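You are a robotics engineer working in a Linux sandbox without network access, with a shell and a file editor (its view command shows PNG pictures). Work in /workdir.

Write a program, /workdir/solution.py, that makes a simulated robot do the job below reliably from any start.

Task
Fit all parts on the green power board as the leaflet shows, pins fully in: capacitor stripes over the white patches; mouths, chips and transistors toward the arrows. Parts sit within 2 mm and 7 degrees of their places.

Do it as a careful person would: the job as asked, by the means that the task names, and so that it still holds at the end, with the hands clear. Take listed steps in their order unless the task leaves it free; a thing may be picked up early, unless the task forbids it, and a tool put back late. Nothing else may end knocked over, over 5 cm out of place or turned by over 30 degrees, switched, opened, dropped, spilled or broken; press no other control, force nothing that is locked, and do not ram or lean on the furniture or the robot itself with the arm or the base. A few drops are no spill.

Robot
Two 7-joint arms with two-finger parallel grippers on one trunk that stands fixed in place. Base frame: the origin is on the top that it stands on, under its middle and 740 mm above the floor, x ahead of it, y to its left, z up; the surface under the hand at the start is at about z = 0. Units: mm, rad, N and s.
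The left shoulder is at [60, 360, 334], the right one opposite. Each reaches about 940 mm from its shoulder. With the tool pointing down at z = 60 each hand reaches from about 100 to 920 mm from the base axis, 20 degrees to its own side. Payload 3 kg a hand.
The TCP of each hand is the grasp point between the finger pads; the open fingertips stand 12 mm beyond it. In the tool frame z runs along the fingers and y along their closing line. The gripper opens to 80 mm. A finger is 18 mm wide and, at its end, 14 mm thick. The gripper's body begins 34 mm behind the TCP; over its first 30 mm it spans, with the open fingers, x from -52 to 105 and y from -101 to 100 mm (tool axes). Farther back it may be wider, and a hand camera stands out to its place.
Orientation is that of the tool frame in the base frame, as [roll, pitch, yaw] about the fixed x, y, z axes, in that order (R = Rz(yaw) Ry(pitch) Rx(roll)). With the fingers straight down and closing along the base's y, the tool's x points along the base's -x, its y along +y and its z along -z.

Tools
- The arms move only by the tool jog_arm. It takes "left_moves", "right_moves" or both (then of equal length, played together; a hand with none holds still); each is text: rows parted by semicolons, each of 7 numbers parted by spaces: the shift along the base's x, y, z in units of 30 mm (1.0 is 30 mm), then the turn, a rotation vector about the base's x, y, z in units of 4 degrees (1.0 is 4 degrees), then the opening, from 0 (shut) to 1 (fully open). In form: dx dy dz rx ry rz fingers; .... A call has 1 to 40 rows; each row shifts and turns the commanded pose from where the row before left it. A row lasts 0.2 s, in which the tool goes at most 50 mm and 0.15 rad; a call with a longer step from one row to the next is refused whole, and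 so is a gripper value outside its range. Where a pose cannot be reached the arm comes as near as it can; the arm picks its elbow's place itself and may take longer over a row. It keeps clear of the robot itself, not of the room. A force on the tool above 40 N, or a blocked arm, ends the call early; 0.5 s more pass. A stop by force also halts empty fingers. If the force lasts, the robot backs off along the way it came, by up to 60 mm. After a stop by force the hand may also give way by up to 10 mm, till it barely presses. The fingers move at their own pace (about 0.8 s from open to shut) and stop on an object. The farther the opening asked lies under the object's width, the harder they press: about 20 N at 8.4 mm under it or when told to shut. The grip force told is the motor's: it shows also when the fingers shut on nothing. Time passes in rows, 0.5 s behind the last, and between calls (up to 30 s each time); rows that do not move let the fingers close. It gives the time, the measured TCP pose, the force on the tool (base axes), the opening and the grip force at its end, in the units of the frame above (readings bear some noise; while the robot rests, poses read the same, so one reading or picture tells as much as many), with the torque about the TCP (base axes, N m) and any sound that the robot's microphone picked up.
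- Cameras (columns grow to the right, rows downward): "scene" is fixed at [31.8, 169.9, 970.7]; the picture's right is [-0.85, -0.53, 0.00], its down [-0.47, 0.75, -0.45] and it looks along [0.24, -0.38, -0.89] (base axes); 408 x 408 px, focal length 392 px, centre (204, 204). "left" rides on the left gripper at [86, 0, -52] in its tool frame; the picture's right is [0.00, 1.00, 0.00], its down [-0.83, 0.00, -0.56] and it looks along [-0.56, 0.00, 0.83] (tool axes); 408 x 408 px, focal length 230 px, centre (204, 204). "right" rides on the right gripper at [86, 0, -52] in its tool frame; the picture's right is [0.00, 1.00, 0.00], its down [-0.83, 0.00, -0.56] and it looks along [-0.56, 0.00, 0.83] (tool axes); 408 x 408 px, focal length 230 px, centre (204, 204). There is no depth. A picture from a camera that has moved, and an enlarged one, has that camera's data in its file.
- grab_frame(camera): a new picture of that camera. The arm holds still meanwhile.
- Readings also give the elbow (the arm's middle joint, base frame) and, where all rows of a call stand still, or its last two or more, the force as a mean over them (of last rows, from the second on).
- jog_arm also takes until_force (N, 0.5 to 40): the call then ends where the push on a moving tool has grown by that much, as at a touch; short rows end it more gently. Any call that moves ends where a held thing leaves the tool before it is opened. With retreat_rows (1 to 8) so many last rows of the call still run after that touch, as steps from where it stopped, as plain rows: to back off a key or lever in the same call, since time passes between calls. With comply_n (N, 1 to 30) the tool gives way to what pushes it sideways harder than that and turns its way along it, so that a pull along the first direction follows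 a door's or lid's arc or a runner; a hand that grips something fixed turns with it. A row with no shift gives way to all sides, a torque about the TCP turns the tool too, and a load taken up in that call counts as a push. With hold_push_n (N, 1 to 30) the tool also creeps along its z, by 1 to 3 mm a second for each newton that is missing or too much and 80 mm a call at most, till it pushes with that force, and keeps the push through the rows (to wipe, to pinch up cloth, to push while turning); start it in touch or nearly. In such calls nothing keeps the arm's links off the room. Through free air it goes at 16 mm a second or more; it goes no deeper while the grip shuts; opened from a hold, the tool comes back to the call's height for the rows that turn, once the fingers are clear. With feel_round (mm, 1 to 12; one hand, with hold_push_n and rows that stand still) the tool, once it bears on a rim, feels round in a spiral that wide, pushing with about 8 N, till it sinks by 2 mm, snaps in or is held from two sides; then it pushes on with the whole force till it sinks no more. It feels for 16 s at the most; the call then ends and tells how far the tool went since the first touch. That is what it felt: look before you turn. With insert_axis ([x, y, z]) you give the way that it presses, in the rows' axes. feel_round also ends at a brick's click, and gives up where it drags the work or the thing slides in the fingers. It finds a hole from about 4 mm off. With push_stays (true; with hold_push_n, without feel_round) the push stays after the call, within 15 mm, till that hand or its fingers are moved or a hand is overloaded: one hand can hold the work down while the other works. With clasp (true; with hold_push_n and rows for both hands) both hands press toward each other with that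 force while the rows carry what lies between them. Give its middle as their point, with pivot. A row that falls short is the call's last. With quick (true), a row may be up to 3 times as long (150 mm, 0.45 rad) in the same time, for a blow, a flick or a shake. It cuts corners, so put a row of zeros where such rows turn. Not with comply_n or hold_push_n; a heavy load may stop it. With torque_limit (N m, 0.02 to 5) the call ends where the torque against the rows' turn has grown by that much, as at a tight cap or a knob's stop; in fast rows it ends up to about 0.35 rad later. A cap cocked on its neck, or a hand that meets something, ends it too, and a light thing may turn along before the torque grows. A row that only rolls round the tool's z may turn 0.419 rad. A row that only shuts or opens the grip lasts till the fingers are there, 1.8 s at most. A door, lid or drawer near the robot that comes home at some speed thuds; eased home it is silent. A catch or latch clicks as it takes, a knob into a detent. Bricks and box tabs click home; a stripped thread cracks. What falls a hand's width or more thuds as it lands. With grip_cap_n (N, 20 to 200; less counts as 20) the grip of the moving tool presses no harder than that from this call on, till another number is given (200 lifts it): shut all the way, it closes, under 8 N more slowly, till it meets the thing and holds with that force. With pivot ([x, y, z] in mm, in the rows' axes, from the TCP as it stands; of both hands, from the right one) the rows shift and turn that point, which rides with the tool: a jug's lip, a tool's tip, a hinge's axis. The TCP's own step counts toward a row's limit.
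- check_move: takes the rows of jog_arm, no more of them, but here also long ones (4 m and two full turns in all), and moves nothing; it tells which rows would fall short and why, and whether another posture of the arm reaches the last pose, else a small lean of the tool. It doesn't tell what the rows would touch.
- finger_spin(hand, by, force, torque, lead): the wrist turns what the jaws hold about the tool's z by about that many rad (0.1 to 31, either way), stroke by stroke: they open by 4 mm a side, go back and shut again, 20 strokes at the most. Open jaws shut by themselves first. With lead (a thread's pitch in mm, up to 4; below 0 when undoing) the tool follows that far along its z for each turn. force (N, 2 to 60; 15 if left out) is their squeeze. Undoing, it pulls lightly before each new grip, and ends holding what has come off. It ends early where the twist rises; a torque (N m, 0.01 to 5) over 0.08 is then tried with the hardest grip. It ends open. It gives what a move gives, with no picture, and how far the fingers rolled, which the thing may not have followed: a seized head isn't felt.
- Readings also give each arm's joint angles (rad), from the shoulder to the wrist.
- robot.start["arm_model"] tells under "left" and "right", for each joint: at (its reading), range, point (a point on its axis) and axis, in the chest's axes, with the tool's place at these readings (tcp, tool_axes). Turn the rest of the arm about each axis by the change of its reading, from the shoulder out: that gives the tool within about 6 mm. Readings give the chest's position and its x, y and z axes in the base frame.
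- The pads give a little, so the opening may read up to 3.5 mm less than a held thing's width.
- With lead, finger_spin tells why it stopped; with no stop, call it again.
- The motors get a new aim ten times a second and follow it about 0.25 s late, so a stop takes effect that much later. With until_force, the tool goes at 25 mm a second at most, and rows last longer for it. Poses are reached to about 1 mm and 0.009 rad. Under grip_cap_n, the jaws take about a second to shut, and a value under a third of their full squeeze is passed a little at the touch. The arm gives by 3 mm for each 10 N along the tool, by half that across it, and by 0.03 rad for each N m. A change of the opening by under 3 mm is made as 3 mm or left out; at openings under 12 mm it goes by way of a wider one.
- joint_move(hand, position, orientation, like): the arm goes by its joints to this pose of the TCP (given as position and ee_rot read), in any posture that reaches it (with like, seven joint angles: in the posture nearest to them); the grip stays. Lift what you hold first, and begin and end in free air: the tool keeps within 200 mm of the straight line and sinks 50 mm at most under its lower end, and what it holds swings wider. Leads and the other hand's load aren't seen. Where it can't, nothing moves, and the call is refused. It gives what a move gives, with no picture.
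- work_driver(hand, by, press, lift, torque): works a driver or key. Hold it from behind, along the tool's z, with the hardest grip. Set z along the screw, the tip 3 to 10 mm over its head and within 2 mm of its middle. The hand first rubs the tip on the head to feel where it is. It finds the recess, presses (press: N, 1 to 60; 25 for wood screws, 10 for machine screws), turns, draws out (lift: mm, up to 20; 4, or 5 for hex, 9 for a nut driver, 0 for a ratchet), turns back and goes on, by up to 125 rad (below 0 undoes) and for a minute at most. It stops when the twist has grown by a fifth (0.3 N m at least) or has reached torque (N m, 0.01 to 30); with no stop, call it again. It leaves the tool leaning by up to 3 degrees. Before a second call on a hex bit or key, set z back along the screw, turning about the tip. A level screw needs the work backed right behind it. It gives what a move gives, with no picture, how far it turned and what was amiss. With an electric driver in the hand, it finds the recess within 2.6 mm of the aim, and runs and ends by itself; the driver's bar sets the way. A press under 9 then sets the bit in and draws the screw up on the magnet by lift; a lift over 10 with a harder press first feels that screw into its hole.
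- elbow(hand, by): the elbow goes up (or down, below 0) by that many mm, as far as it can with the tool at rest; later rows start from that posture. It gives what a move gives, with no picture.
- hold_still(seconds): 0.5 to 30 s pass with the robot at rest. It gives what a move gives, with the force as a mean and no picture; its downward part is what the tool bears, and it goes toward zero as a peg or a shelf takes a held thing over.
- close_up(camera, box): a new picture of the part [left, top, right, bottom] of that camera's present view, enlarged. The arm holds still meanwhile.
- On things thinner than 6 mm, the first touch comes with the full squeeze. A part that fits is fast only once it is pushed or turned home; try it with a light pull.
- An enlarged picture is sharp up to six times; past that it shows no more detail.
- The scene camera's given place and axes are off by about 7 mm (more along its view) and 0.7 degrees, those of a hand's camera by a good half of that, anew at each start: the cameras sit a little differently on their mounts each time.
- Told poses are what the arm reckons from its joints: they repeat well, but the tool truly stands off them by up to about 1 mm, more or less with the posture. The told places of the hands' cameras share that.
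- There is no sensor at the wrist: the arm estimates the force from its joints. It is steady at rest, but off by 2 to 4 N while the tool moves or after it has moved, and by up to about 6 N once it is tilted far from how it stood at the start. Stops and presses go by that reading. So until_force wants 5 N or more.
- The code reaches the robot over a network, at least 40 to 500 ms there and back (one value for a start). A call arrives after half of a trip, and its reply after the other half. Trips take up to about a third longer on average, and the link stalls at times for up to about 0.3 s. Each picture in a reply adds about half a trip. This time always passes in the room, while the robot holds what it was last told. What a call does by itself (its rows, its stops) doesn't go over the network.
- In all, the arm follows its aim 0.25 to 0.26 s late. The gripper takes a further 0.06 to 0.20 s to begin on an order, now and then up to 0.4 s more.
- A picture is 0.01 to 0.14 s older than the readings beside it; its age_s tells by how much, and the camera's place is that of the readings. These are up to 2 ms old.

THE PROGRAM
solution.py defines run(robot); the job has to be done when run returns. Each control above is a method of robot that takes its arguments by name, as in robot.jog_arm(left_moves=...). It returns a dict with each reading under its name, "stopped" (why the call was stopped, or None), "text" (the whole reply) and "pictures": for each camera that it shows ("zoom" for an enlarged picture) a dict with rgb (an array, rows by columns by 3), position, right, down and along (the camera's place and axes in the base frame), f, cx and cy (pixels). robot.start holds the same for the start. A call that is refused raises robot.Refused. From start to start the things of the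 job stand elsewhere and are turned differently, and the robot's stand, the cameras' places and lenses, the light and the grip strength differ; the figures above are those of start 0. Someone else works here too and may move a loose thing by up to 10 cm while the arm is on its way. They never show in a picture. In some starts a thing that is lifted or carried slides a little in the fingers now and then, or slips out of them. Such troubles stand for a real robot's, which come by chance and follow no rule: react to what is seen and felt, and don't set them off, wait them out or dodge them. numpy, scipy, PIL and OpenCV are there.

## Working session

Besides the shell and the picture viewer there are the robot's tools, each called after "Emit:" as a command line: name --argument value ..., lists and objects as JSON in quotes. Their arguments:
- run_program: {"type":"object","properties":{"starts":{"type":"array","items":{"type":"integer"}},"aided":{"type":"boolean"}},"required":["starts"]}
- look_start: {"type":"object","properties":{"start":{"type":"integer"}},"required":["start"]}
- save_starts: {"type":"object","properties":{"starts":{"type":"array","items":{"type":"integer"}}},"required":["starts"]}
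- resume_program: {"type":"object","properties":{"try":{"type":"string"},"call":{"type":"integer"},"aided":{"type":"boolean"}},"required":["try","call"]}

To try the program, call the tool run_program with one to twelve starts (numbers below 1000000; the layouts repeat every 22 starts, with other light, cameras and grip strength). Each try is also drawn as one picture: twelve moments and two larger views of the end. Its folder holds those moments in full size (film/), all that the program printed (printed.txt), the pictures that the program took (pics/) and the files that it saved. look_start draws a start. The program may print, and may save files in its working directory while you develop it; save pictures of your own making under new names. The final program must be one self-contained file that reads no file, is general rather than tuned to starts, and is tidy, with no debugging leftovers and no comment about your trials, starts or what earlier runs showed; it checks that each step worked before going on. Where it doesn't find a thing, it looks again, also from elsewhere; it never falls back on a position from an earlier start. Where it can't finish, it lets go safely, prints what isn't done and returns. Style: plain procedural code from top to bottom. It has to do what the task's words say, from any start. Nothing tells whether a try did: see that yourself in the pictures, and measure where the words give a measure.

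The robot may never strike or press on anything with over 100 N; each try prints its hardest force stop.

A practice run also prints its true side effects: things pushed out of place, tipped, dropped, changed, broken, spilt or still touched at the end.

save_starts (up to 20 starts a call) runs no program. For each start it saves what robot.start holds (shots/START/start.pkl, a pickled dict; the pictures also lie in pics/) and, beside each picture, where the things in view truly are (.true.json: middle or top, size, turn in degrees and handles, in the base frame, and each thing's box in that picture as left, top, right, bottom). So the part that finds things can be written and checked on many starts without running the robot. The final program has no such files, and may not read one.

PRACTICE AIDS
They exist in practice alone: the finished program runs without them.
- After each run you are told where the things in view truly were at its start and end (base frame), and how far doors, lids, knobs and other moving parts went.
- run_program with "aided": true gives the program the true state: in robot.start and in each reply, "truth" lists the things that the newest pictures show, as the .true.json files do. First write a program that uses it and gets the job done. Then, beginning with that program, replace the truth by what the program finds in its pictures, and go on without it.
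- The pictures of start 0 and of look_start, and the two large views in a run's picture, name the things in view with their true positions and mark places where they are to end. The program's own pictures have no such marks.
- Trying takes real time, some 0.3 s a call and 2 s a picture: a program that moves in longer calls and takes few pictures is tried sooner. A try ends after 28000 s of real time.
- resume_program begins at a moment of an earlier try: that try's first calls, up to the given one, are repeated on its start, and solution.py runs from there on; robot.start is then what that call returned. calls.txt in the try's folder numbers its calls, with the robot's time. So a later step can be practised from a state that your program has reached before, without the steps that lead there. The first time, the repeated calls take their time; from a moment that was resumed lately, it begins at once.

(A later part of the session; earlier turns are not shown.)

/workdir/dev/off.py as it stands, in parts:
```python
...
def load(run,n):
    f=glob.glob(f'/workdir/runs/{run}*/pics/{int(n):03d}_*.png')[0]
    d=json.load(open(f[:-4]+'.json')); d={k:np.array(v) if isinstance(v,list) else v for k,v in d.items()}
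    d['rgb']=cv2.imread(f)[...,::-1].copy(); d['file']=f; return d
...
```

```bash
cd /workdir && cat src/p2_arm.py src/p3_world.py
```

```text
# ---------------------------------------------------------------- the arms

def read_arm_model():
    start = S["robot"].start
    chest = shift(*start["chest position"])
    chest[:3, :3] = np.array(start["chest axes"]).T
    S["arms"] = {}
    for hand in HANDS:
        m = start["arm_model"][hand]
        tool = shift(*m["tcp"])
        tool[:3, :3] = Rotation.from_matrix(np.array(m["tool_axes"]).T).as_matrix()
        S["arms"][hand] = dict(at=np.array(m["at"]), range=np.array(m["range"]), tool=chest @ tool,
                               point=carry(chest, m["point"]), axis=unit(np.array(m["axis"]) @ chest[:3, :3].T))


def forward(hand, q):
    """Tool pose at these joint angles, and a point and the axis of each joint."""
    m = S["arms"][hand]
    R, p = np.eye(3), np.zeros(3)
    points, axes = np.empty((7, 3)), np.empty((7, 3))
    for i, step in enumerate(Rotation.from_rotvec(m["axis"] * (q - m["at"])[:, None]).as_matrix()):
        points[i], axes[i] = R @ m["point"][i] + p, R @ m["axis"][i]
        R = R @ step
        p = points[i] - R @ m["point"][i]
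    T = shift(*p)
    T[:3, :3] = R
    return T @ m["tool"], points, axes


def posture(hand, T, near=None):
    """Joint angles for a tool pose, with the elbow up and some way from the joints' ends, or None."""
    m = S["arms"][hand]
    low, high = m["range"][:, 0] + JOINT_MARGIN, m["range"][:, 1] - JOINT_MARGIN
    wrist = T[:3, 3] - 207 * T[:3, 2] - m["point"][0]
    if not 150 < np.linalg.norm(wrist) < 800:
        return None
    if near is None:
        q = np.array([np.arctan2(wrist[1], wrist[0]) * m["axis"][0, 2], 0.2, 0, 2.0, 0, 1.0, 0])
        q[6] = difference(forward(hand, q)[0], T)[3:] @ forward(hand, q)[2][6]
    else:
        q = np.array(near, float)
    for _ in range(40):
        now, points, axes = forward(hand, q)
        error = difference(now, T) / [300, 300, 300, 1, 1, 1]
        if np.abs(error).max() < 0.001:
            q[6] = (q[6] - low[6]) % (2 * np.pi) + low[6]
            return q if q[6] < high[6] else None
        J = np.r_[np.cross(axes, now[:3, 3] - points).T / 300, axes.T]
        J[:, :6] *= (q[:6] > low[:6]) & (q[:6] < high[:6]) | ((J.T @ error)[:6] * (low + high - 2 * q)[:6] > 0)
        back = J.T @ np.linalg.inv(J @ J.T + 0.001 * np.eye(6))
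        step = back @ error + (np.eye(7) - back @ J)[:, 2] * -q[2] * min(0.5, 5 * np.abs(error).max())
        q += step / max(1, 2 * np.abs(step).max())
        q[:6] = np.clip(q[:6], low[:6], high[:6])
    return None


def command(name, **arguments):
    reply = getattr(S["robot"], name)(**arguments)
    if "left_position" in reply:
        S["reading"] = reply
    return reply


def tool(hand):
    T = shift(*S["reading"][hand + "_position"])
    T[:3, :3] = Rotation.from_euler("xyz", S["reading"][hand + "_ee_rot"]).as_matrix()
    return T


def joints(hand):
    return np.array(S["reading"][hand + "_joint angles"])


def gap(hand):
    return S["reading"][hand + "_finger_gap"]


def rows_through(hand, poses, step=42.0):
    """Rows of jog_arm that lead from the commanded pose through these poses."""
    rows, last = [], S["aim"][hand]
    for T in poses:
        d = difference(last, T)
        n = int(np.ceil(max(np.linalg.norm(d[:3]) / step, np.linalg.norm(d[3:]) / 0.14, 1e-6)))
        row = np.r_[d[:3] / 30 / n, np.degrees(d[3:]) / 4 / n, S["opening"][hand] / 80]
        rows += [" ".join("%.5f" % x for x in row)] * n
        last = T
    return rows


def follow(hand, poses, step=42.0, **options):
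    """Moves through the poses; tells whether the hand got to the last without a stop."""
    rows = rows_through(hand, poses, step)
    for i in range(0, len(rows), 40):
        reply = command("jog_arm", **{hand + "_moves": ";".join(rows[i:i + 40])}, **options)
        if reply["stopped"]:
            S["aim"][hand] = tool(hand)
            return False
    S["aim"][hand] = poses[-1]
    distance, turned = apart(tool(hand), poses[-1])
    if distance > 5 or turned > 2:
        S["aim"][hand] = tool(hand)
        return False
    return True


def in_reach(hand, poses):
    rows = rows_through(hand, poses)
    if len(rows) > 40:
        rows = rows_through(hand, poses[3::4] + poses[-1:], step=150)[:40]
    return "fall short" not in command("check_move", **{hand + "_moves": ";".join(rows)})["text"]

# ---------------------------------------------------------------- keeping clear of things

def box_skin(box, spacing):
    """Points on the faces of a box."""
    axes = [np.linspace(box[i], box[i + 1], int(np.ceil((box[i + 1] - box[i]) / spacing)) + 1) for i in (0, 2, 4)]
    points = np.stack(np.meshgrid(*axes, indexing="ij"), -1).reshape(-1, 3)
    return points[((points == box[0::2]) | (points == box[1::2])).any(1)]


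FINGER_SKIN = np.vstack([box_skin(b, 4.6) for b in FINGER])
PALM_SKIN = np.vstack([box_skin(np.add(b, [-3, 3] * 3), 13) for b in PALM])
BALL = unit(np.array([p for p in itertools.product((-1, 0, 1), repeat=3) if any(p)], float))


def finger_skin(opening):
    one = FINGER_SKIN + [0, opening / 2, 0]
    return np.vstack([one, one * [1, -1, 1]])


def place_pose(number):
    _, x, y, degrees = PLACES[number]
    return shift(x, y, BOARD_TOP) @ turn("z", degrees)


def map_cells(points):
    cells = np.rint(carry(inverse(S["board"]), points)[..., :2] - MAP_CORNER).astype(int)
    return np.clip(cells[..., 0], 0, MAP_SIZE[0] - 1), np.clip(cells[..., 1], 0, MAP_SIZE[1] - 1)


def map_furniture():
    """Heights of the bench and of what stands fixed on it, on a 1 mm grid."""
    H = np.zeros(MAP_SIZE, np.float32)
    x0, y0 = MAP_CORNER
    for left, right in LEAFLETS:
        H[left - x0:right - x0, 245 - y0:] = np.minimum(1.75 * np.arange(MAP_SIZE[1] - 245 + y0), 265) + 2
    for left, right, near, far, height in FURNITURE:
        H[left - x0:right - x0 + 1, near - y0:far - y0 + 1] = height
    feet = [(*MAST, 2000)] + [(*S["arms"][hand]["point"][0, :2], 72, 230) for hand in HANDS]
    for x, y, radius, height in feet:
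        i, j = map_cells([x, y, 0])
        cv2.circle(H, (int(j), int(i)), radius, height, -1)
    S["furniture"] = H


def grown(H, radius):
    size = 2 * radius + 1
    shape = cv2.MORPH_ELLIPSE if radius < 10 else cv2.MORPH_RECT
    return cv2.dilate(H, cv2.getStructuringElement(shape, (size, size)))


def draw_part(H, kind, pose):
    for solid in MODELS[kind]["solids"]:
        corners = carry(pose, solid)
        i, j = map_cells(corners)
        i0, j0 = i.min(), j.min()
        patch = H[i0:i.max() + 1, j0:j.max() + 1]
        outline = cv2.convexHull(np.c_[j - j0, i - i0].astype(np.int32))
        np.maximum(patch, cv2.fillConvexPoly(np.zeros_like(patch), outline, float(corners[:, 2].max())), out=patch)


def map_heights():
    """Brings the height maps up to date: as they are, and grown by some safety margins."""
    H = S["furniture"] + 36 * S["clutter"].astype(np.float32)
    for number in S["fitted"]:
        draw_part(H, PLACES[number][0], S["board"] @ place_pose(number))
    S["heights"] = {radius: grown(H, radius) for radius in (0, 1, 3, 6, 20)}


def headroom(points, margin):
    """How far the lowest of these points is over whatever lies within the margin around it."""
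    return (points[:, 2] - S["heights"][margin][map_cells(points)]).min()


def arm_balls(hand, q):
    """The arm as a chain of balls: their middles and radii."""
    T, points, _ = forward(hand, q)
    shoulder, elbow, wrist = points[1], points[3], points[5]
    middles = [shoulder - [0, 0, 200], *np.linspace(shoulder, elbow, 4), *np.linspace(elbow, wrist, 5)[1:],
               *carry(T, [(0, 0, -215), (0, 0, -140), (0, -60, -70), (0, 60, -70), (80, 0, -65), (0, 0, -20)])]
    return np.array(middles), np.array([70, 105, 85, 70, 85, 75, 70, 75, 70, 70, 50, 50, 50, 30, 35])


def arm_is_clear(hand, q, other=None):
    """Whether the arm's links keep off the room and, if its joint angles are given, off the other arm."""
    middles, radii = arm_balls(hand, q)
    skin = (middles[3:10, None] + radii[3:10, None, None] * BALL).reshape(-1, 3)
    if "heights" in S and headroom(skin, 6) < 5:
        return False
    if other is None:
        return True
    others, other_radii = arm_balls(OTHER[hand], other)
    return (np.linalg.norm(middles[:, None] - others, axis=2) - radii[:, None] - other_radii).min() > 10


def hand_is_clear(hand, T, margin):
    """Whether the hand, with room for a part if it holds one, keeps this margin."""
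    if "heights" not in S:
        return T[2, 3] > 230
    skin = [PALM_SKIN[::2], finger_skin(S["opening"][hand])[::5]]
    if S["held"][hand]:
        skin.append(BALL * 26 + [0, 0, 14])
    return headroom(carry(T, np.vstack(skin)), margin) > margin


def line(A, B, spacing=15):
    """Poses on the straight way from A to B."""
    d = difference(A, B)
    n = int(max(np.linalg.norm(d[:3]), 150 * np.linalg.norm(d[3:])) / spacing) + 1
    return [placed(twist(d[3:] * k) @ A, A[:3, 3] + d[:3] * k) for k in np.arange(1, n + 1) / n]


def swing_is_clear(hand, start, end):
    """Whether the arm can go straight from one set of joint angles to the other."""
    ends = [forward(hand, q)[0] for q in (start, end)]
    way = np.linspace(start, end, int(np.abs(end - start).max() / 0.06) + 2)
    for q in way:
        T = forward(hand, q)[0]
        if T[2, 3] < min(E[2, 3] for E in ends) - 45 or not hand_is_clear(hand, T, 20):
            return False
    return all(arm_is_clear(hand, q, joints(OTHER[hand])) for q in way[1::2])


def swing(hand, T, q):
    try:
        reply = command("joint_move", hand=hand, position=T[:3, 3].tolist(), like=q.tolist(),
                        orientation=Rotation.from_matrix(T[:3, :3]).as_euler("xyz").tolist())
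    except S["robot"].Refused:
        return False
    arrived = not reply["stopped"] and apart(tool(hand), T)[0] < 5
    S["aim"][hand] = T if arrived else tool(hand)
    return arrived


def raised(T, height):
    return shift(0, 0, max(0, height - T[2, 3])) @ T


def travel(hand, T, detours=True):
    """Takes the hand through free air to a pose; tells whether it got there."""
    goal, now = posture(hand, T), S["aim"][hand]
    if goal is None:
        return False
    if np.abs(goal - joints(hand)).max() < 0.5 and all(hand_is_clear(hand, P, 6) for P in line(now, T)):
        if arm_is_clear(hand, goal, joints(OTHER[hand])) and follow(hand, [T]):
            return True
    for height in (0, 130, 190, 260, 340):
        up, over = raised(S["aim"][hand], height), raised(T, height)
        start, end = posture(hand, up, joints(hand)), posture(hand, over, goal)
        start = joints(hand) if start is None else start
        if end is None or not swing_is_clear(hand, start, end):
            continue
        if up[2, 3] > S["aim"][hand][2, 3] and not follow(hand, [up]):
            continue
        if swing(hand, over, end) and (over[2, 3] <= T[2, 3] or follow(hand, [T])):
            return True
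    if detours:
        park(OTHER[hand])
        return park(hand) and travel(hand, T, False)
    return False


def park(hand):
    T = PARKED[hand]
    if apart(S["aim"][hand], T)[0] < 1 or travel(hand, T, False):
        return True
    follow(hand, [raised(S["aim"][hand], 380)])
    return swing(hand, T, posture(hand, T))


def strain(hand, q):
    """A cost for a posture: 0 where the arm is at ease."""
    ends = S["arms"][hand]["range"]
    room = np.minimum(q - ends[:, 0], ends[:, 1] - q)
    return 4 * np.maximum(0.3 - room, 0).sum() + 2 * max(1.3 - q[3], 0) + max(abs(q[2]) - 0.3, 0)
```

```bash
cd /workdir && cat src/p4_cam.py dev/dbg.py dev/e1.py dev/off.py
```

```text
# ---------------------------------------------------------------- pictures

def read_mounts():
    """Where the cameras sit on the hands, as told; calibrate() corrects this."""
    S["mount"], S["lens"], S["balance"] = {}, {}, {}
    for hand in HANDS:
        picture = S["robot"].start["pictures"][hand]
        camera = shift(*picture["position"])
        axes = np.array([picture["right"], picture["down"], picture["along"]]).T
        camera[:3, :3] = Rotation.from_matrix(axes).as_matrix()
        S["mount"][hand] = inverse(tool(hand)) @ camera
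        S["lens"][hand] = dict(f=picture["f"], centre=np.array([picture["cx"], picture["cy"]]),
                               size=picture["rgb"].shape[0])
        S["balance"][hand] = np.ones(3)


def project(view, points):
    """Pixel positions (pixel middles are whole numbers) of points."""
    p = carry(inverse(view["camera"]), points)
    return view["centre"] + view["f"] * p[..., :2] / np.maximum(p[..., 2:], 1)


def on_level(view, pixels, z):
    """Where the rays through these pixels meet a level plane."""
    flat = (np.asarray(pixels, float) - view["centre"]) / view["f"]
    rays = np.concatenate([flat, np.ones_like(flat[..., :1])], -1) @ view["camera"][:3, :3].T
    return view["camera"][:3, 3] + rays * (z - view["camera"][2, 3]) / rays[..., 2:]


def photograph(hand, target, radius):
    """An enlarged picture of all within a radius of a point, by the hand's camera as it stands."""
    lens = dict(S["lens"][hand], camera=tool(hand) @ S["mount"][hand])
    depth = carry(inverse(lens["camera"]), target)[2]
    half = np.clip(lens["f"] * radius / depth, lens["size"] / 12, lens["size"] / 2)
    middle = np.clip(project(lens, target), half, lens["size"] - half)
    box = [int(round(x)) for x in (*(middle - half), *(middle + half))]
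    picture = command("close_up", camera=hand, box=box)["pictures"]["zoom"]
    rgb = np.clip(picture["rgb"] * S["balance"][hand], 0, 255).astype(np.float32)
    return dict(rgb=rgb, camera=lens["camera"], f=picture["f"], hand=hand, tool=tool(hand), gap=gap(hand),
                centre=np.array([picture["cx"], picture["cy"]]) - 0.5)


def sample(image, pixels, border=cv2.BORDER_REPLICATE):
    pixels = pixels.astype(np.float32)
    return cv2.remap(image, pixels[..., 0], pixels[..., 1], cv2.INTER_LINEAR, borderMode=border)


def viewpoints(hand, target, distance, elevations):
    """Tool poses from which the hand's camera sees a point, the easiest to get to first."""
    found = []
    shoulder = S["arms"][hand]["point"][0]
    outward = np.degrees(np.arctan2(target[1] - shoulder[1], target[0] - shoulder[0]))
    for rank, elevation in enumerate(elevations):
        for heading, lean in itertools.product(range(-150, 181, 30), (20, 8) if elevation > 80 else (0,)):
            facing = turn("z", outward + heading)
            eye = target + distance * carry(facing @ turn("y", elevation), [-1, 0, 0])
            T = facing @ turn("y", lean) @ DOWN
            T = placed(T, eye - T[:3, :3] @ S["mount"][hand][:3, 3])
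            if not hand_is_clear(hand, T, 20):
                continue
            if "heights" in S and headroom(np.linspace(target, eye, 12)[3:], 0) < 0:
                continue
            q = posture(hand, T)
            if q is not None and arm_is_clear(hand, q, S["parked joints"][OTHER[hand]]):
                cost = strain(hand, q) + 0.2 * np.abs(q - joints(hand)).max() + abs(heading) / 400 + (20 - lean) / 50
                found.append((cost + rank, T))
    return sorted(found, key=lambda item: item[0])


def look(target, distance, radius, elevations=(90, 70), hands=HANDS):
    """Takes a camera over a point and returns its picture, or None if neither gets there."""
    options = [(cost + 0.5 * (hand != S["working"]), hand, T) for hand in hands if not S["held"][hand]
               for cost, T in viewpoints(hand, np.asarray(target, float), distance, elevations)[:3]]
    for _, hand, T in sorted(options, key=lambda item: item[0]):
        work_with(hand)
        if travel(hand, T):
            return photograph(hand, target, radius)
    return None


def work_with(hand):
    park(OTHER[hand])
    S["working"] = hand


# ---------------------------------------------------------------- finding the board

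def holes(numbers):
    """The holes of these places that show as light rings, in the board's frame."""
    pins = [carry(place_pose(n), [*pin, 0]) for n in numbers for pin in PINS[PLACES[n][0]]
            if not (PLACES[n][0] in ("small capacitor", "large capacitor") and pin[1] < 0)]
    return np.array(pins)


def find_rings(view, middle, radius):
    """The solder rings that a picture shows on the board's level, around a point."""
    steps = np.arange(-radius, radius, 0.25)
    x, y = np.meshgrid(middle[0] + steps, middle[1] + steps, indexing="ij")
    flat = sample(view["rgb"][..., 0], project(view, np.stack([x, y, np.full_like(x, BOARD_TOP)], -1)))
    r = np.hypot(*np.mgrid[-14:15, -14:15]) / 4
    ring = cv2.GaussianBlur(((r > 1.1) & (r < 2.3)).astype(np.float32), (0, 0), 1.4)
    match = cv2.matchTemplate(flat, ring, cv2.TM_CCOEFF_NORMED)
    strong = (match > 0.62) & (cv2.matchTemplate(flat, ring, cv2.TM_CCOEFF) > 1000) & (match == grown(match, 10))
    found = []
    for i, j in np.argwhere(strong[1:-1, 1:-1]) + 1:
        fine = [(a - c) / (2 * (a - 2 * b + c) - 1e-9) for a, b, c in (match[i - 1:i + 2, j], match[i, j - 1:j + 2])]
        found.append([x[i + 14, 0] + fine[0] / 4, y[0, j + 14] + fine[1] / 4, BOARD_TOP])
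    return np.array(found).reshape(-1, 3)


def pair_up(expected, rings, reach, tolerance=1.2):
    """Indices of the holes and rings that agree, after the common shift on which most of them do."""
    offsets = rings[None, :, :2] - expected[:, None, :2]
    i, j = np.nonzero(np.linalg.norm(offsets, axis=2) < reach)
    if not len(i):
        return i, j
    near = np.linalg.norm(offsets[i, j][:, None] - offsets[i, j], axis=2) < tolerance
    best = near[np.argmax(near.sum(1) - np.linalg.norm(offsets[i, j], axis=1) / (2 * reach))]
    return i[best], j[best]


def board_from_rings(rings, guess, reach):
    """The board's pose that explains the most rings, and their number."""
    pattern = holes(range(len(PLACES)))
    poses = [guess @ turn("z", flip + degrees) for flip in (0, 180) for degrees in np.arange(-4, 4.1, 1)]
    i, j = max((pair_up(carry(T, pattern), rings, reach, 1.5) for T in poses), key=lambda pairs: len(pairs[0]))
    if len(i) < 3:
        return guess, 0
    a, b = (p[:, 0] + 1j * p[:, 1] for p in (pattern[i], rings[j]))
    spin = np.angle(np.vdot(a - a.mean(), b - b.mean()))
    middle = b.mean() - np.exp(1j * spin) * a.mean()
    return shift(middle.real, middle.imag, 0) @ turn("z", np.degrees(spin)), len(i)


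def green_plates(view):
    """Rough poses of the green patches in a picture, those of the board's size first."""
    r, g, b = np.moveaxis(cv2.GaussianBlur(view["rgb"], (0, 0), 1), 2, 0)
    green = cv2.morphologyEx(((g > 1.2 * r) & (g > 1.12 * b)).astype(np.uint8), cv2.MORPH_CLOSE, np.ones((5, 5)))
    plates = []
    for outline in cv2.findContours(green, cv2.RETR_EXTERNAL, cv2.CHAIN_APPROX_NONE)[0]:
        middle, (length, width), degrees = cv2.minAreaRect(
            on_level(view, outline[:, 0], BOARD_TOP)[:, :2].astype(np.float32))
        if length < width:
            length, width, degrees = width, length, degrees + 90
        misfit = abs(length - 244) + abs(width - 141)
        if misfit < 90:
            plates.append((misfit, shift(*middle, 0) @ turn("z", degrees)))
    return [T for _, T in sorted(plates, key=lambda plate: plate[0])]


def find_board():
    for x, y in ((310, -130), (310, 100), (310, -350), (450, -130), (310, 350)):
        view = look([x, y, 0], 440, 440)
        for guess in green_plates(view)[:2] if view else []:
            middle = guess[:3, 3] + [0, 0, BOARD_TOP]
            rings = find_rings(photograph(view["hand"], middle, 145), middle, 150)
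            board, count = board_from_rings(rings, guess, 25)
            if count >= 15:
                S["board"] = board
                return True
    return False


def calibrate(hand):
    """Finds the camera's true mount and colour cast, and the board as this arm reckons it."""
    work_with(hand)
    shoulder = S["arms"][hand]["point"][0]
    spots = carry(S["board"], [(x, 0, BOARD_TOP) for x in range(-60, 61, 20)])
    spot = min(spots, key=lambda p: abs(np.linalg.norm((p - shoulder)[:2]) - 480))
    outward = np.degrees(np.arctan2(*(spot - shoulder)[1::-1]))
    pattern, sightings, whites = holes(range(len(PLACES))), [], []
    patches = carry(S["board"], [(x, -10, BOARD_TOP) for x in (-56, -53, -50, -18, -15, -12)])
    for heading, lean, height in ((0, 25, 135), (-110, 0, 110), (0, 0, 110), (110, 0, 110), (55, 0, 130), (-55, 0, 130)):
        T = placed(turn("z", outward + heading) @ turn("y", lean) @ DOWN, spot + [0, 0, height])
        if len(sightings) == 4 or not travel(hand, T):
            continue
        view = photograph(hand, spot, 95)
        rings = find_rings(view, spot, 130)
        i, j = pair_up(carry(S["board"], pattern), rings, 16, 2.5)
        if len(i) >= 10:
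            sightings.append((view, pattern[i], project(view, rings[j])))
            moved = (rings[j] - carry(S["board"], pattern[i])).mean(0)
            whites += list(sample(view["rgb"], project(view, patches + moved)[None], cv2.BORDER_CONSTANT)[0])
    if len(sightings) < 3:
        return False

    def misfit(x):
        board, mount = S["board"] @ twist([0, 0, x[3] / 100], x[:3]), S["mount"][hand] @ twist(x[7:10] / 100, x[4:7])
        errors = [x[2:3], x[4:7] * 0.02, x[7:10] * 0.15, x[10:] * 0.6]
        for (view, points, pixels), wobble in zip(sightings, x[10:].reshape(-1, 6)):
            camera = view["tool"] @ twist(wobble[3:] / 400, wobble[:3]) @ mount
            errors.append((project(dict(view, camera=camera), carry(board, points)) - pixels).ravel() * 170 / view["f"])
        return np.concatenate(errors)

    x = least_squares(misfit, np.zeros(10 + 6 * len(sightings)), loss="soft_l1", f_scale=0.2).x
    S["mount"][hand] = S["mount"][hand] @ twist(x[7:10] / 100, x[4:7])
    S["board of"][hand] = S["board"] @ twist([0, 0, x[3] / 100], [x[0], x[1], 0])
    whites = np.array([w for w in whites if w.min() > 90 and w.max() < 250]).reshape(-1, 3)
    if len(whites):
        white = np.median(whites / whites.mean(1, keepdims=True), axis=0)
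        S["balance"][hand] = np.clip(SILK / SILK.mean() / white, 0.8, 1.25)
    return True

import time as _t, pickle as _pk, collections as _co
np.set_printoptions(precision=2,suppress=True,linewidth=160)
_T=_co.defaultdict(lambda:[0,0.])
_command=command
def command(name,**k):
    t=_t.time(); t0=S['reading']['t']
    try: r=_command(name,**k)
    except S['robot'].Refused as e:
        print('   REFUSED',name,k.get('hand'),str(e)[:150]); raise
    finally: _T[name][0]+=1; _T[name][1]+=_t.time()-t; S['calls']=S.get('calls',0)+1
    if r.get('truth') is not None: S['truth']=r['truth']
    if r.get('stopped') and 'as much as was asked' not in r['stopped']: print('   STOP call',S['calls'],name,r['stopped'][:130])
    return r
_photograph=photograph
_PICS=[]
def photograph(hand,target,radius):
    v=_photograph(hand,target,radius); v['n']=len(_PICS)
    d=dict(v,rgb=v['rgb'].astype(np.uint8),truth=S.get('truth'),target=np.array(target),tag=S.get('tag'),call=S['calls'],joints={h:joints(h) for h in HANDS},tools={h:tool(h) for h in HANDS},gaps={h:gap(h) for h in HANDS})
    _PICS.append(d); return v
def _dump():
    print('times',{k:(v[0],round(v[1])) for k,v in _T.items()},'sim',S['reading']['t'])
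    _pk.dump(dict(pics=_PICS,S={k:v for k,v in S.items() if k in('board','board of','mount','balance','arms','lens','fits')}),open('dump.pkl','wb'))
SILK=np.array([1.,1,1])
def run(robot):
    t=_t.time()
    S.update(robot=robot,reading=robot.start,working='right',fitted=[],held={h:None for h in HANDS}); read_arm_model(); read_mounts()
    S['board of']={}
    S['aim']={h:tool(h) for h in HANDS}; S['opening']={h:80 for h in HANDS}
    S['parked joints']={h:posture(h,PARKED[h]) for h in HANDS}
    try:
        print([park(h) for h in HANDS])
        print(find_board(),S['board'][:2,3])
        map_furniture(); S['clutter']=np.zeros(MAP_SIZE,bool); map_heights()
        for h in ('right','left'):
            m=S['mount'][h]; print(h,calibrate(h),S['board of'][h][:2,3],np.degrees(np.arctan2(*S['board of'][h][1::-1,0])).round(2),difference(m,S['mount'][h])*[1,1,1,57,57,57],S['balance'][h])
        S['board']=S['board of']['right']; map_furniture(); map_heights()
        TT={}
        S['tag']='survey'
        for u,v in ((-390,-160),(-390,150),(-130,150),(-130,-160),(130,-160),(130,150),(390,150),(390,-160)):
            w=look(carry(S['board'],[u,v,0]),400,185)
            if w is None: print('no view',u,v)
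            for x in S['truth']: TT[x['name'],tuple(x['centre'])]=x
        print(len(TT),[(k[0],[int(a) for a in k[1]]) for k in TT if k[0] not in ('x',)][-3:], set(k[0] for k in TT)-{'heat sink','pink parts carrier','small capacitor','large capacitor','drum inductor','fuse holder','ring choke','green terminal','orange terminal','blue relay','yellow film capacitor','large transformer','red control card'})
        L=[x for x in TT.values() if x['size'][0]<45]
        L.sort(key=lambda x:x['centre'][1])
        for x in L:
            S['tag']=x
            c=np.array(x['centre'])
            w=look(c,220,70)
            if w is None: print('no top',x); continue
            if look(c,170,32,elevations=(56,),hands=[w['hand']]) is None: print('no side',x)
    finally:
        _dump(); print('wall',_t.time()-t)
import json,glob
def load(run,n):
    f=glob.glob(f'/workdir/runs/{run}*/pics/{int(n):03d}_*.png')[0]
    d=json.load(open(f[:-4]+'.json')); d={k:np.array(v) if isinstance(v,list) else v for k,v in d.items()}
    d['rgb']=cv2.imread(f)[...,::-1].copy(); d['file']=f; return d
def show(im,n='a'): cv2.imwrite(f'/workdir/v/{n}.png',np.clip(im,0,255).astype(np.uint8)[...,::-1] if im.ndim==3 else np.clip(im,0,255).astype(np.uint8))
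def mont(ims,cols,n='a'):
    ims=list(ims)
    while len(ims)%cols: ims.append(ims[0]*0)
    show(np.vstack([np.hstack(ims[i:i+cols]) for i in range(0,len(ims),cols)]),n)
def fix(p,c=(2.31,.46,-6.56,.27,-.17,.65)):
    c=np.array(c); R=np.array([p['right'],p['down'],p['along']]).T; p=dict(p)
    p['position']=p['position']+R@c[:3]; R=R@rv(c[3:]/100); p['right'],p['down'],p['along']=R.T; return p
def plane(p,O,A,B,ra,rb,s,grid=10):
    a,b=np.meshgrid(np.arange(*ra,1/s),np.arange(*rb,1/s))
    uv=proj(p,np.array(O)+a[...,None]*np.array(A)+b[...,None]*np.array(B)).astype(np.float32)-.5
    im=cv2.remap(p['rgb'],uv[...,0],uv[...,1],cv2.INTER_CUBIC); im=(255*(im/255.)**.7).astype(np.uint8); o=im.copy()
    for x in range(int(np.ceil(ra[0]/grid))*grid,ra[1],grid):
        cv2.line(o,(int((x-ra[0])*s),0),(int((x-ra[0])*s),9999),(255,255,0) if x else (255,0,0)); cv2.putText(im,str(x),(int((x-ra[0])*s)+1,10),0,.33,(255,255,0))
    for y in range(int(np.ceil(rb[0]/grid))*grid,rb[1],grid):
        cv2.line(o,(0,int((y-rb[0])*s)),(9999,int((y-rb[0])*s)),(255,255,0) if y else (255,0,0)); cv2.putText(im,str(y),(0,int((y-rb[0])*s)-1),0,.33,(255,255,0))
    return cv2.addWeighted(im,.7,o,.3,0)
```

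View /workdir/start0/pics/000_scene.png

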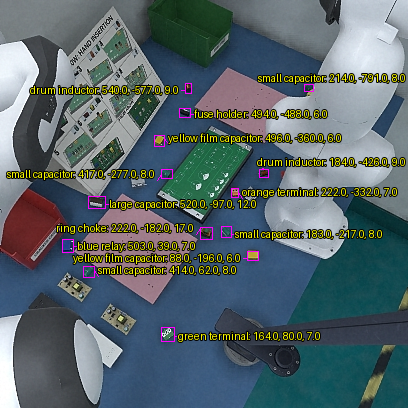

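```bash
cd /workdir && cat > dev/o.py <<'E'
import pickle,sys,numpy as np,cv2
np.set_printoptions(precision=2,suppress=True,linewidth=170)
def show(im,n='a'): cv2.imwrite(f'/workdir/v/{n}.png',np.clip(im,0,255).astype(np.uint8)[...,::-1] if im.ndim==3 else np.clip(im,0,255).astype(np.uint8))
def mont(ims,cols,n='a'):
    ims=list(ims)
    while len(ims)%cols: ims.append(ims[0]*0)
    show(np.vstack([np.hstack(ims[i:i+cols]) for i in range(0,len(ims),cols)]),n)
def dump(run):
    import glob
    return pickle.load(open(glob.glob(f'/workdir/runs/{run}*/dump.pkl')[0],'rb'))
E
python -c "
exec(open('dev/o.py').read())
D=dump('011_start4')
for i,p in enumerate(D['pics']): print(i,p['hand'],p['tag'] if not isinstance(p['tag'],dict) else (p['tag']['name'],p['tag']['centre']),round(p['f']),p['camera'][:3,3].round())
print(D['pics'][-1]['tag'])
mont([p['rgb'] for p in D['pics'][10:18]],4)
"; cat runs/011_start4/printed.txt | cut -c1-250 | head -30
```

```text
0 right None 230 [ 310. -130.  440.]
1 right None 568 [ 310. -130.  440.]
2 right None 483 [ 282. -126.  241.]
3 right None 394 [281.  -7. 184.]
4 right None 394 [ 262. -148.  185.]
5 right None 394 [ 401. -118.  184.]
6 left None 486 [292. -37. 242.]
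7 left None 394 [406. -70. 185.]
8 left None 396 [277.  -9. 185.]
9 left None 394 [ 264. -150.  185.]
10 left survey 426 [160. 253. 400.]
11 left survey 426 [471. 254. 400.]
12 left survey 428 [470.  -8. 400.]
13 left survey 426 [160.  -7. 400.]
14 right survey 428 [ 160. -267.  400.]
15 right survey 426 [ 470. -267.  400.]
16 right survey 428 [ 470. -528.  400.]
17 right survey 426 [ 159. -527.  400.]
18 right ('small capacitor', [480.0, -559.0, 8.0]) 575 [ 481. -560.  228.]
19 right ('red control card', [320.0, -531.0, 10.0]) 621 [ 320. -531.  230.]
20 right ('red control card', [320.0, -531.0, 10.0]) 1078 [ 314. -626.  151.]
21 right ('fuse holder', [265.0, -494.0, 15.0]) 621 [ 265. -494.  235.]
22 right ('drum inductor', [605.0, -396.0, 9.0]) 575 [ 605. -396.  229.]
23 right ('orange terminal', [312.0, -306.0, 7.0]) 621 [ 313. -306.  228.]
24 right ('large transformer', [489.0, -283.0, 18.0]) 617 [ 490. -283.  238.]
25 right ('large transformer', [489.0, -283.0, 18.0]) 1078 [ 395. -299.  159.]
26 right ('large capacitor', [503.0, -220.0, 13.0]) 621 [ 503. -220.  233.]
27 right ('large capacitor', [503.0, -220.0, 13.0]) 1078 [ 412. -248.  153.]
28 right ('drum inductor', [445.0, -184.0, 9.0]) 621 [ 445. -184.  229.]
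29 right ('drum inductor', [445.0, -184.0, 9.0]) 1090 [ 359. -224.  151.]
30 right ('yellow film capacitor', [168.0, -129.0, 6.0]) 617 [ 168. -129.  226.]
31 right ('small capacitor', [404.0, -44.0, 15.0]) 621 [404. -44. 235.]
32 right ('small capacitor', [404.0, -44.0, 15.0]) 1078 [ 333. -109.  156.]
33 right ('large capacitor', [267.0, 11.0, 20.0]) 621 [266.  11. 240.]
34 right ('large capacitor', [267.0, 11.0, 20.0]) 1078 [221. -72. 161.]
35 right ('small capacitor', [145.0, 82.0, 8.0]) 621 [145.  82. 228.]
36 right ('small capacitor', [145.0, 82.0, 8.0]) 1090 [127. -11. 149.]
37 right ('ring choke', [139.0, 149.0, 17.0]) 621 [139. 149. 237.]
38 right ('ring choke', [139.0, 149.0, 17.0]) 1090 [125.  55. 159.]
39 right ('blue relay', [446.0, 174.0, 17.0]) 621 [446. 174. 237.]
40 right ('blue relay', [446.0, 174.0, 17.0]) 1090 [390.  97. 158.]
41 right ('small capacitor', [136.0, 227.0, 8.0]) 621 [135. 227. 228.]
42 right ('yellow film capacitor', [496.0, 246.0, 6.0]) 575 [496. 246. 225.]
43 right ('green terminal', [330.0, 271.0, 7.0]) 621 [329. 271. 227.]
44 right ('green terminal', [330.0, 271.0, 7.0]) 1090 [254. 214. 148.]
{'name': 'green terminal', 'centre': [330.0, 271.0, 7.0], 'size': [24.0, 13.0, 24.0], 'yaw': -14.0, 'tilt': 90, 'foot_top_z': [0.0, 13.0]}
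[True, True]
True [ 320.54 -144.56]
right True [ 320.03 -137.08] -90.06 [-5.74  2.06  6.38 -0.35 -0.09  0.08] [0.99 0.97 1.04]
left True [ 319.39 -136.82] -89.83 [-5.48 -4.16  4.16  0.07 -0.11  0.09] [1.   0.97 1.03]
17 [('large capacitor', [267, 11, 20]), ('large capacitor', [503, -220, 13]), ('small capacitor', [404, -44, 15])] set()
no side {'name': 'small capacitor', 'centre': [480.0, -559.0, 8.0], 'size': [16.0, 16.0, 30.0], 'yaw': 14.0, 'tilt': 90, 'foot_top_z': [0.0, 16.0]}
no side {'name': 'fuse holder', 'centre': [265.0, -494.0, 15.0], 'size': [32.0, 12.0, 22.0], 'yaw': 112.0, 'tilt': 0, 'foot_top_z': [4.0, 26.0]}
no side {'name': 'drum inductor', 'centre': [605.0, -396.0, 9.0], 'size': [18.0, 18.0, 26.0], 'yaw': -1.0, 'tilt': 90, 'foot_top_z': [0.0, 18.0]}
no side {'name': 'orange terminal', 'centre': [312.0, -306.0, 7.0], 'size': [16.0, 13.0, 24.0], 'yaw': 179.0, 'tilt': 90, 'foot_top_z': [0.0, 13.0]}
no side {'name': 'yellow film capacitor', 'centre': [168.0, -129.0, 6.0], 'size': [26.0, 11.0, 24.0], 'yaw': -38.0, 'tilt': 90, 'foot_top_z': [0.0, 11.0]}
no side {'name': 'small capacitor', 'centre': [136.0, 227.0, 8.0], 'size': [16.0, 16.0, 30.0], 'yaw': -82.0, 'tilt': 90, 'foot_top_z': [0.0, 16.0]}
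no side {'name': 'yellow film capacitor', 'centre': [496.0, 246.0, 6.0], 'size': [26.0, 11.0, 24.0], 'yaw': 34.0, 'tilt': 90, 'foot_top_z': [0.0, 11.0]}
times {'joint_move': (47, 123), 'close_up': (45, 60), 'jog_arm': (5, 9)} sim 176.8
wall 197.5730106830597
```

View /workdir/v/a.png

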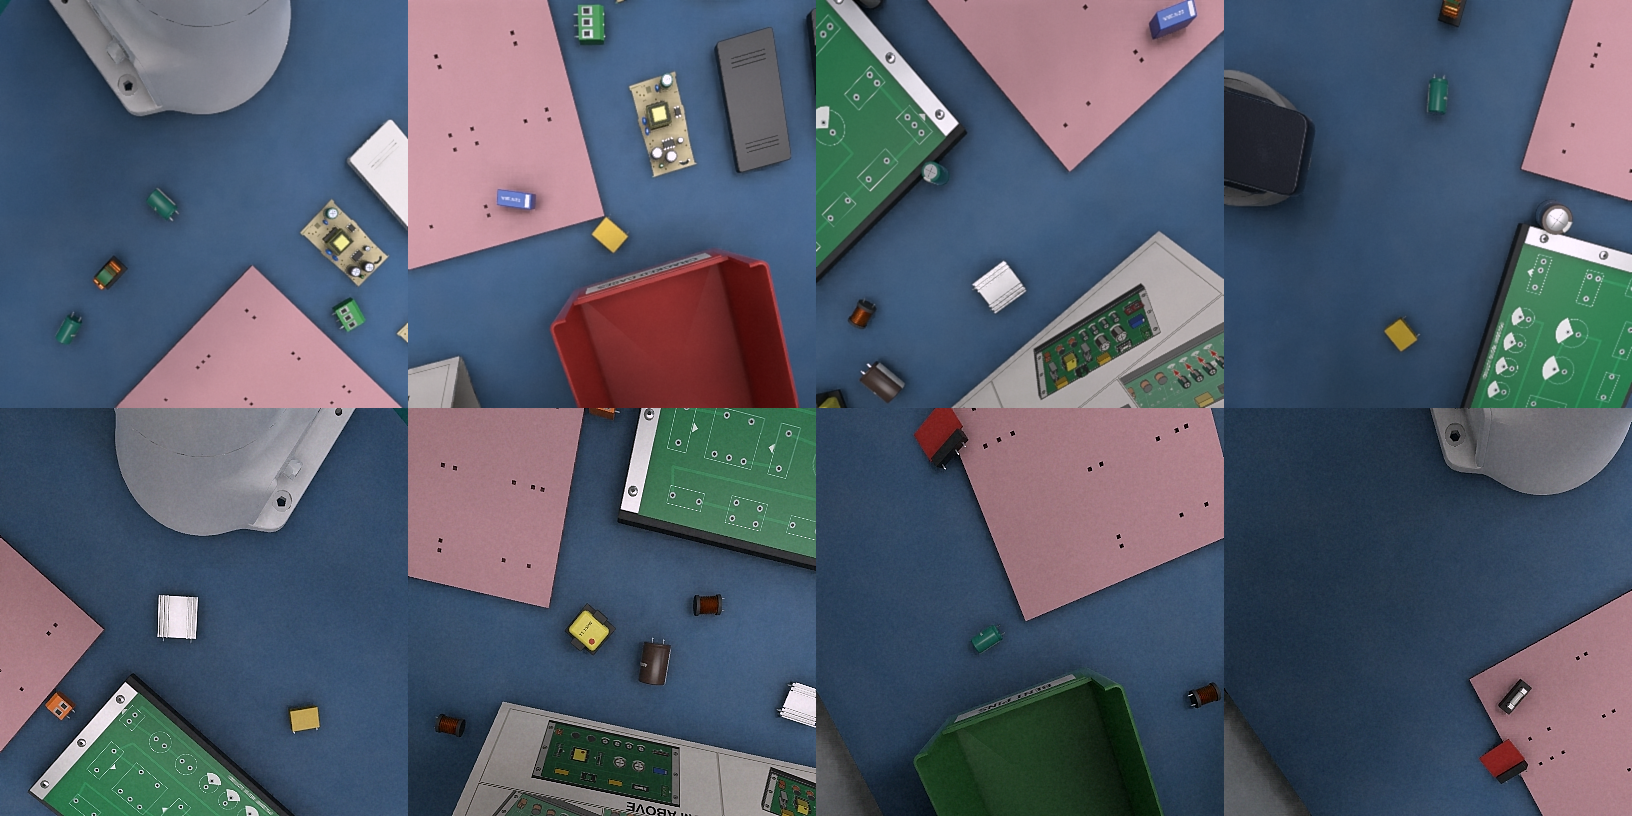

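```bash
cd /workdir && python -c "
exec(open('dev/o.py').read())
D=dump('011_start4')
mont([cv2.resize(p['rgb'],(300,300),interpolation=cv2.INTER_AREA) for p in D['pics'][18:]],6)
"
```

```text
(no output)
```

View /workdir/v/a.png

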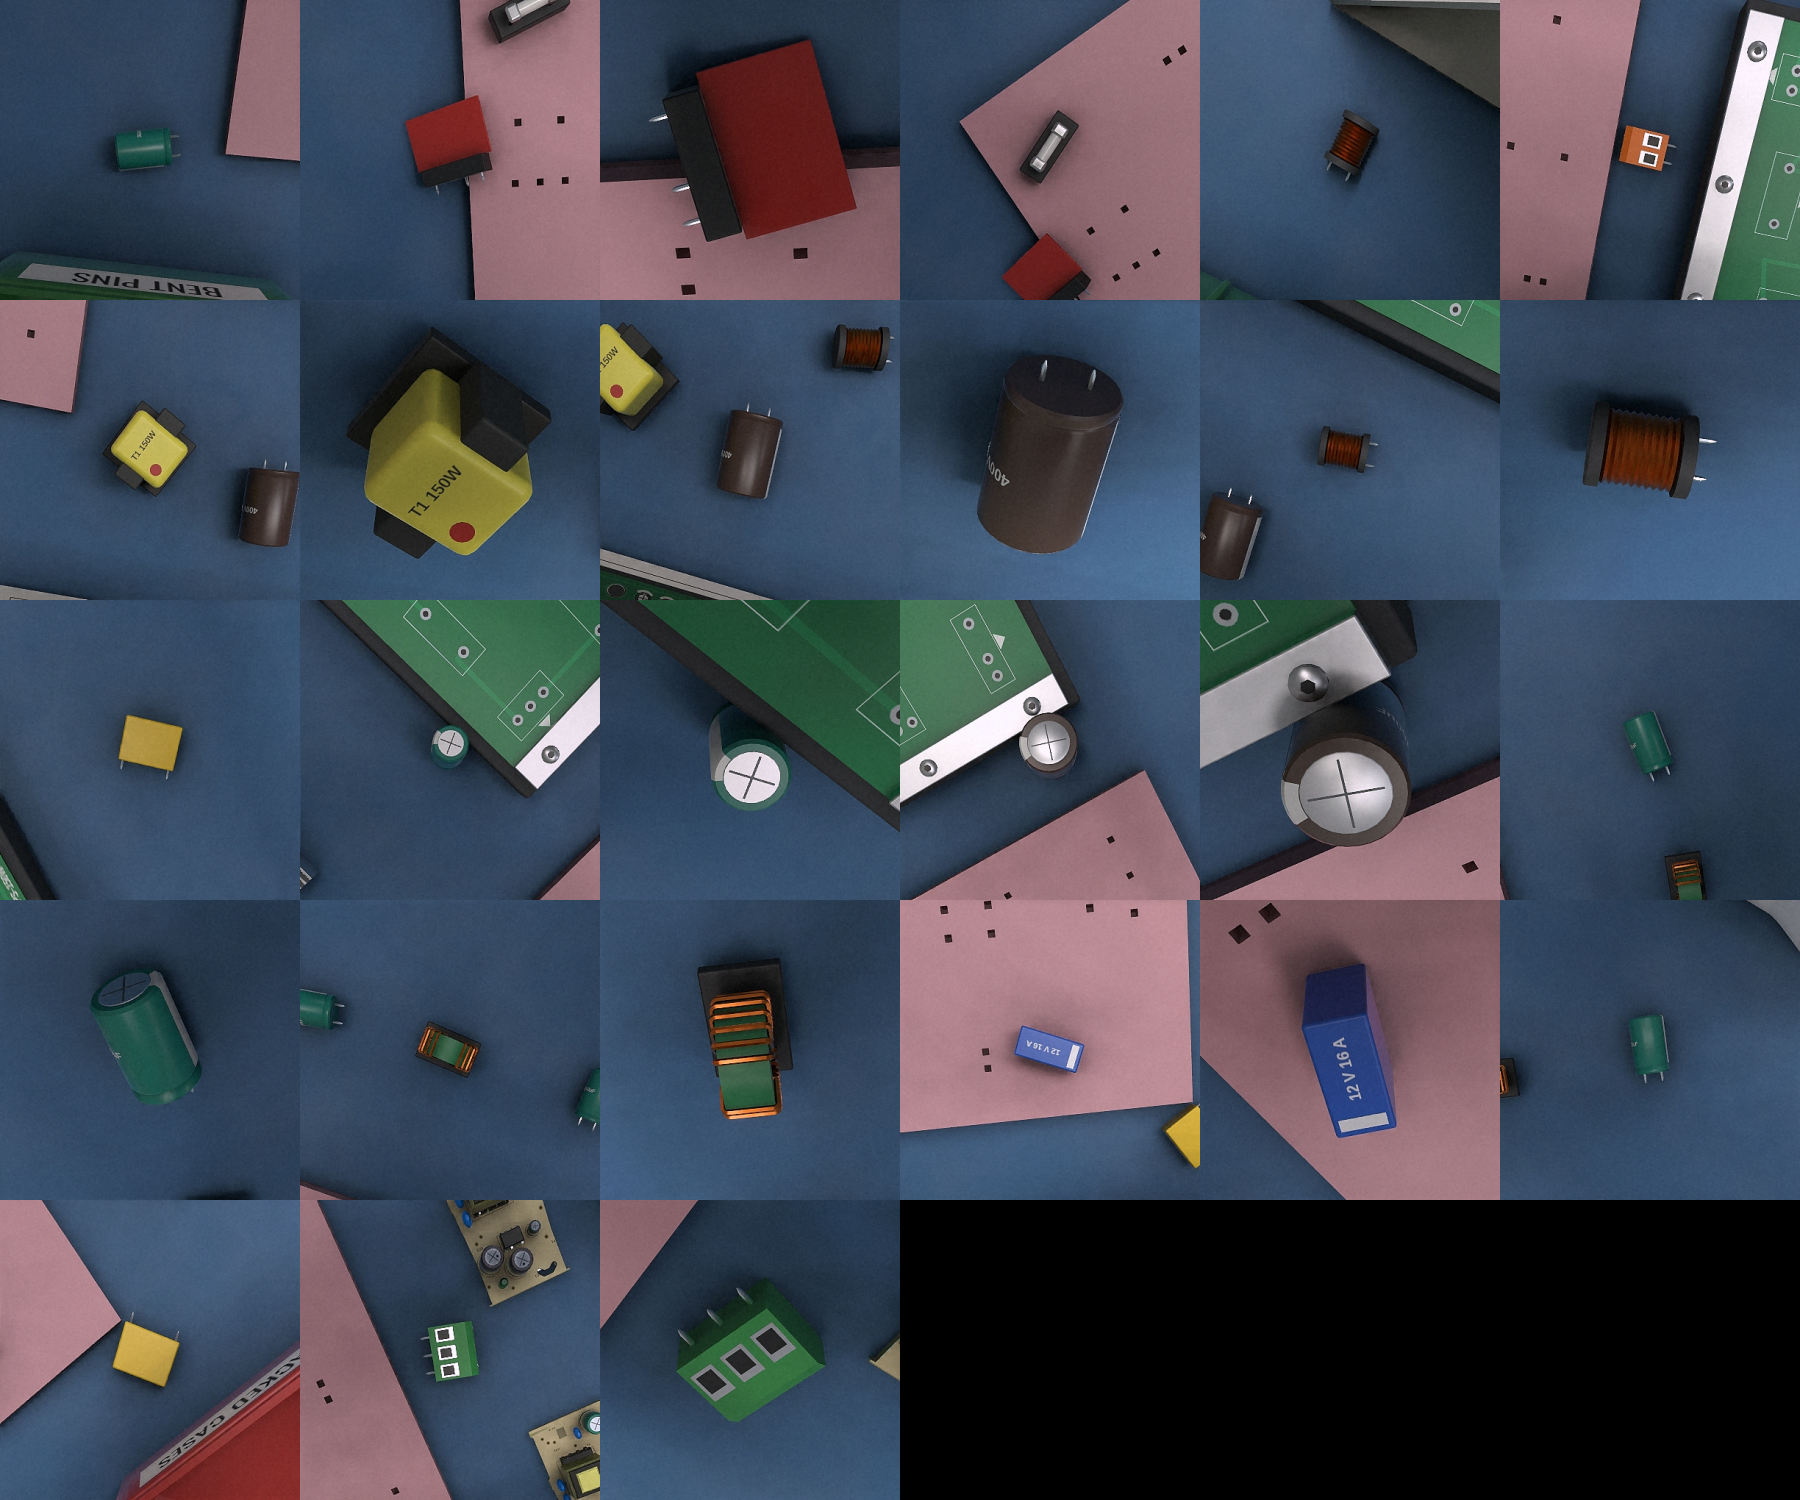

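```bash
cd /workdir && python -c "
exec(open('dev/o.py').read())
ims=[]
for s in range(22):
    d=pickle.load(open(f'shots/{s}/start.pkl','rb')); ims.append(cv2.resize(d['pictures']['left']['rgb'],(270,270),interpolation=cv2.INTER_AREA))
    o=[]
    for h in ('left','right'):
        im=cv2.GaussianBlur(d['pictures'][h]['rgb'],(0,0),1).astype(np.float32); hsv=cv2.cvtColor(im/255,cv2.COLOR_RGB2HSV); m=(abs(hsv[...,0]-213)<15)&(hsv[...,1]>.3)
        o.append((round(m.mean(),2),np.median(hsv[m],0) if m.any() else None))
    print(s,*o[0],*o[1])
mont(ims,6)
"
```

```text
0 0.23 [213.33   0.52   0.41] 0.53 [212.     0.47   0.37]
1 0.26 [211.76   0.51   0.36] 0.31 [210.55   0.52   0.33]
2 0.29 [209.45   0.53   0.36] 0.3 [210.     0.53   0.33]
3 0.25 [213.1    0.52   0.42] 0.25 [211.7    0.58   0.34]
4 0.28 [208.16   0.45   0.43] 0.29 [207.     0.46   0.38]
5 0.3 [211.58   0.51   0.43] 0.57 [212.14   0.51   0.45]
6 0.22 [211.2    0.5    0.27] 0.35 [211.88   0.55   0.2 ]
7 0.29 [209.45   0.52   0.4 ] 0.35 [209.47   0.5    0.43]
8 0.28 [212.73   0.56   0.46] 0.26 [212.24   0.56   0.45]
9 0.26 [210.    0.5   0.4] 0.28 [211.3    0.57   0.48]
10 0.29 [211.27   0.57   0.5 ] 0.31 [211.84   0.58   0.46]
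11 0.19 [210.77   0.46   0.41] 0.32 [210.     0.48   0.42]
12 0.15 [208.5    0.46   0.32] 0.17 [206.67   0.47   0.34]
13 0.27 [210.     0.5    0.33] 0.28 [209.43   0.5    0.38]
14 0.26 [212.     0.53   0.47] 0.27 [210.91   0.53   0.49]
15 0.24 [210.     0.54   0.47] 0.26 [209.23   0.5    0.36]
16 0.27 [209.41   0.5    0.47] 0.28 [208.42   0.54   0.34]
17 0.25 [210.     0.51   0.39] 0.22 [208.16   0.48   0.35]
18 0.26 [210.46   0.53   0.53] 0.3 [210.     0.57   0.44]
19 0.26 [212.     0.52   0.48] 0.31 [211.81   0.59   0.44]
20 0.28 [210.     0.48   0.42] 0.27 [210.     0.49   0.5 ]
21 0.04 [212.43   0.48   0.24] 0.29 [210.     0.48   0.35]
```

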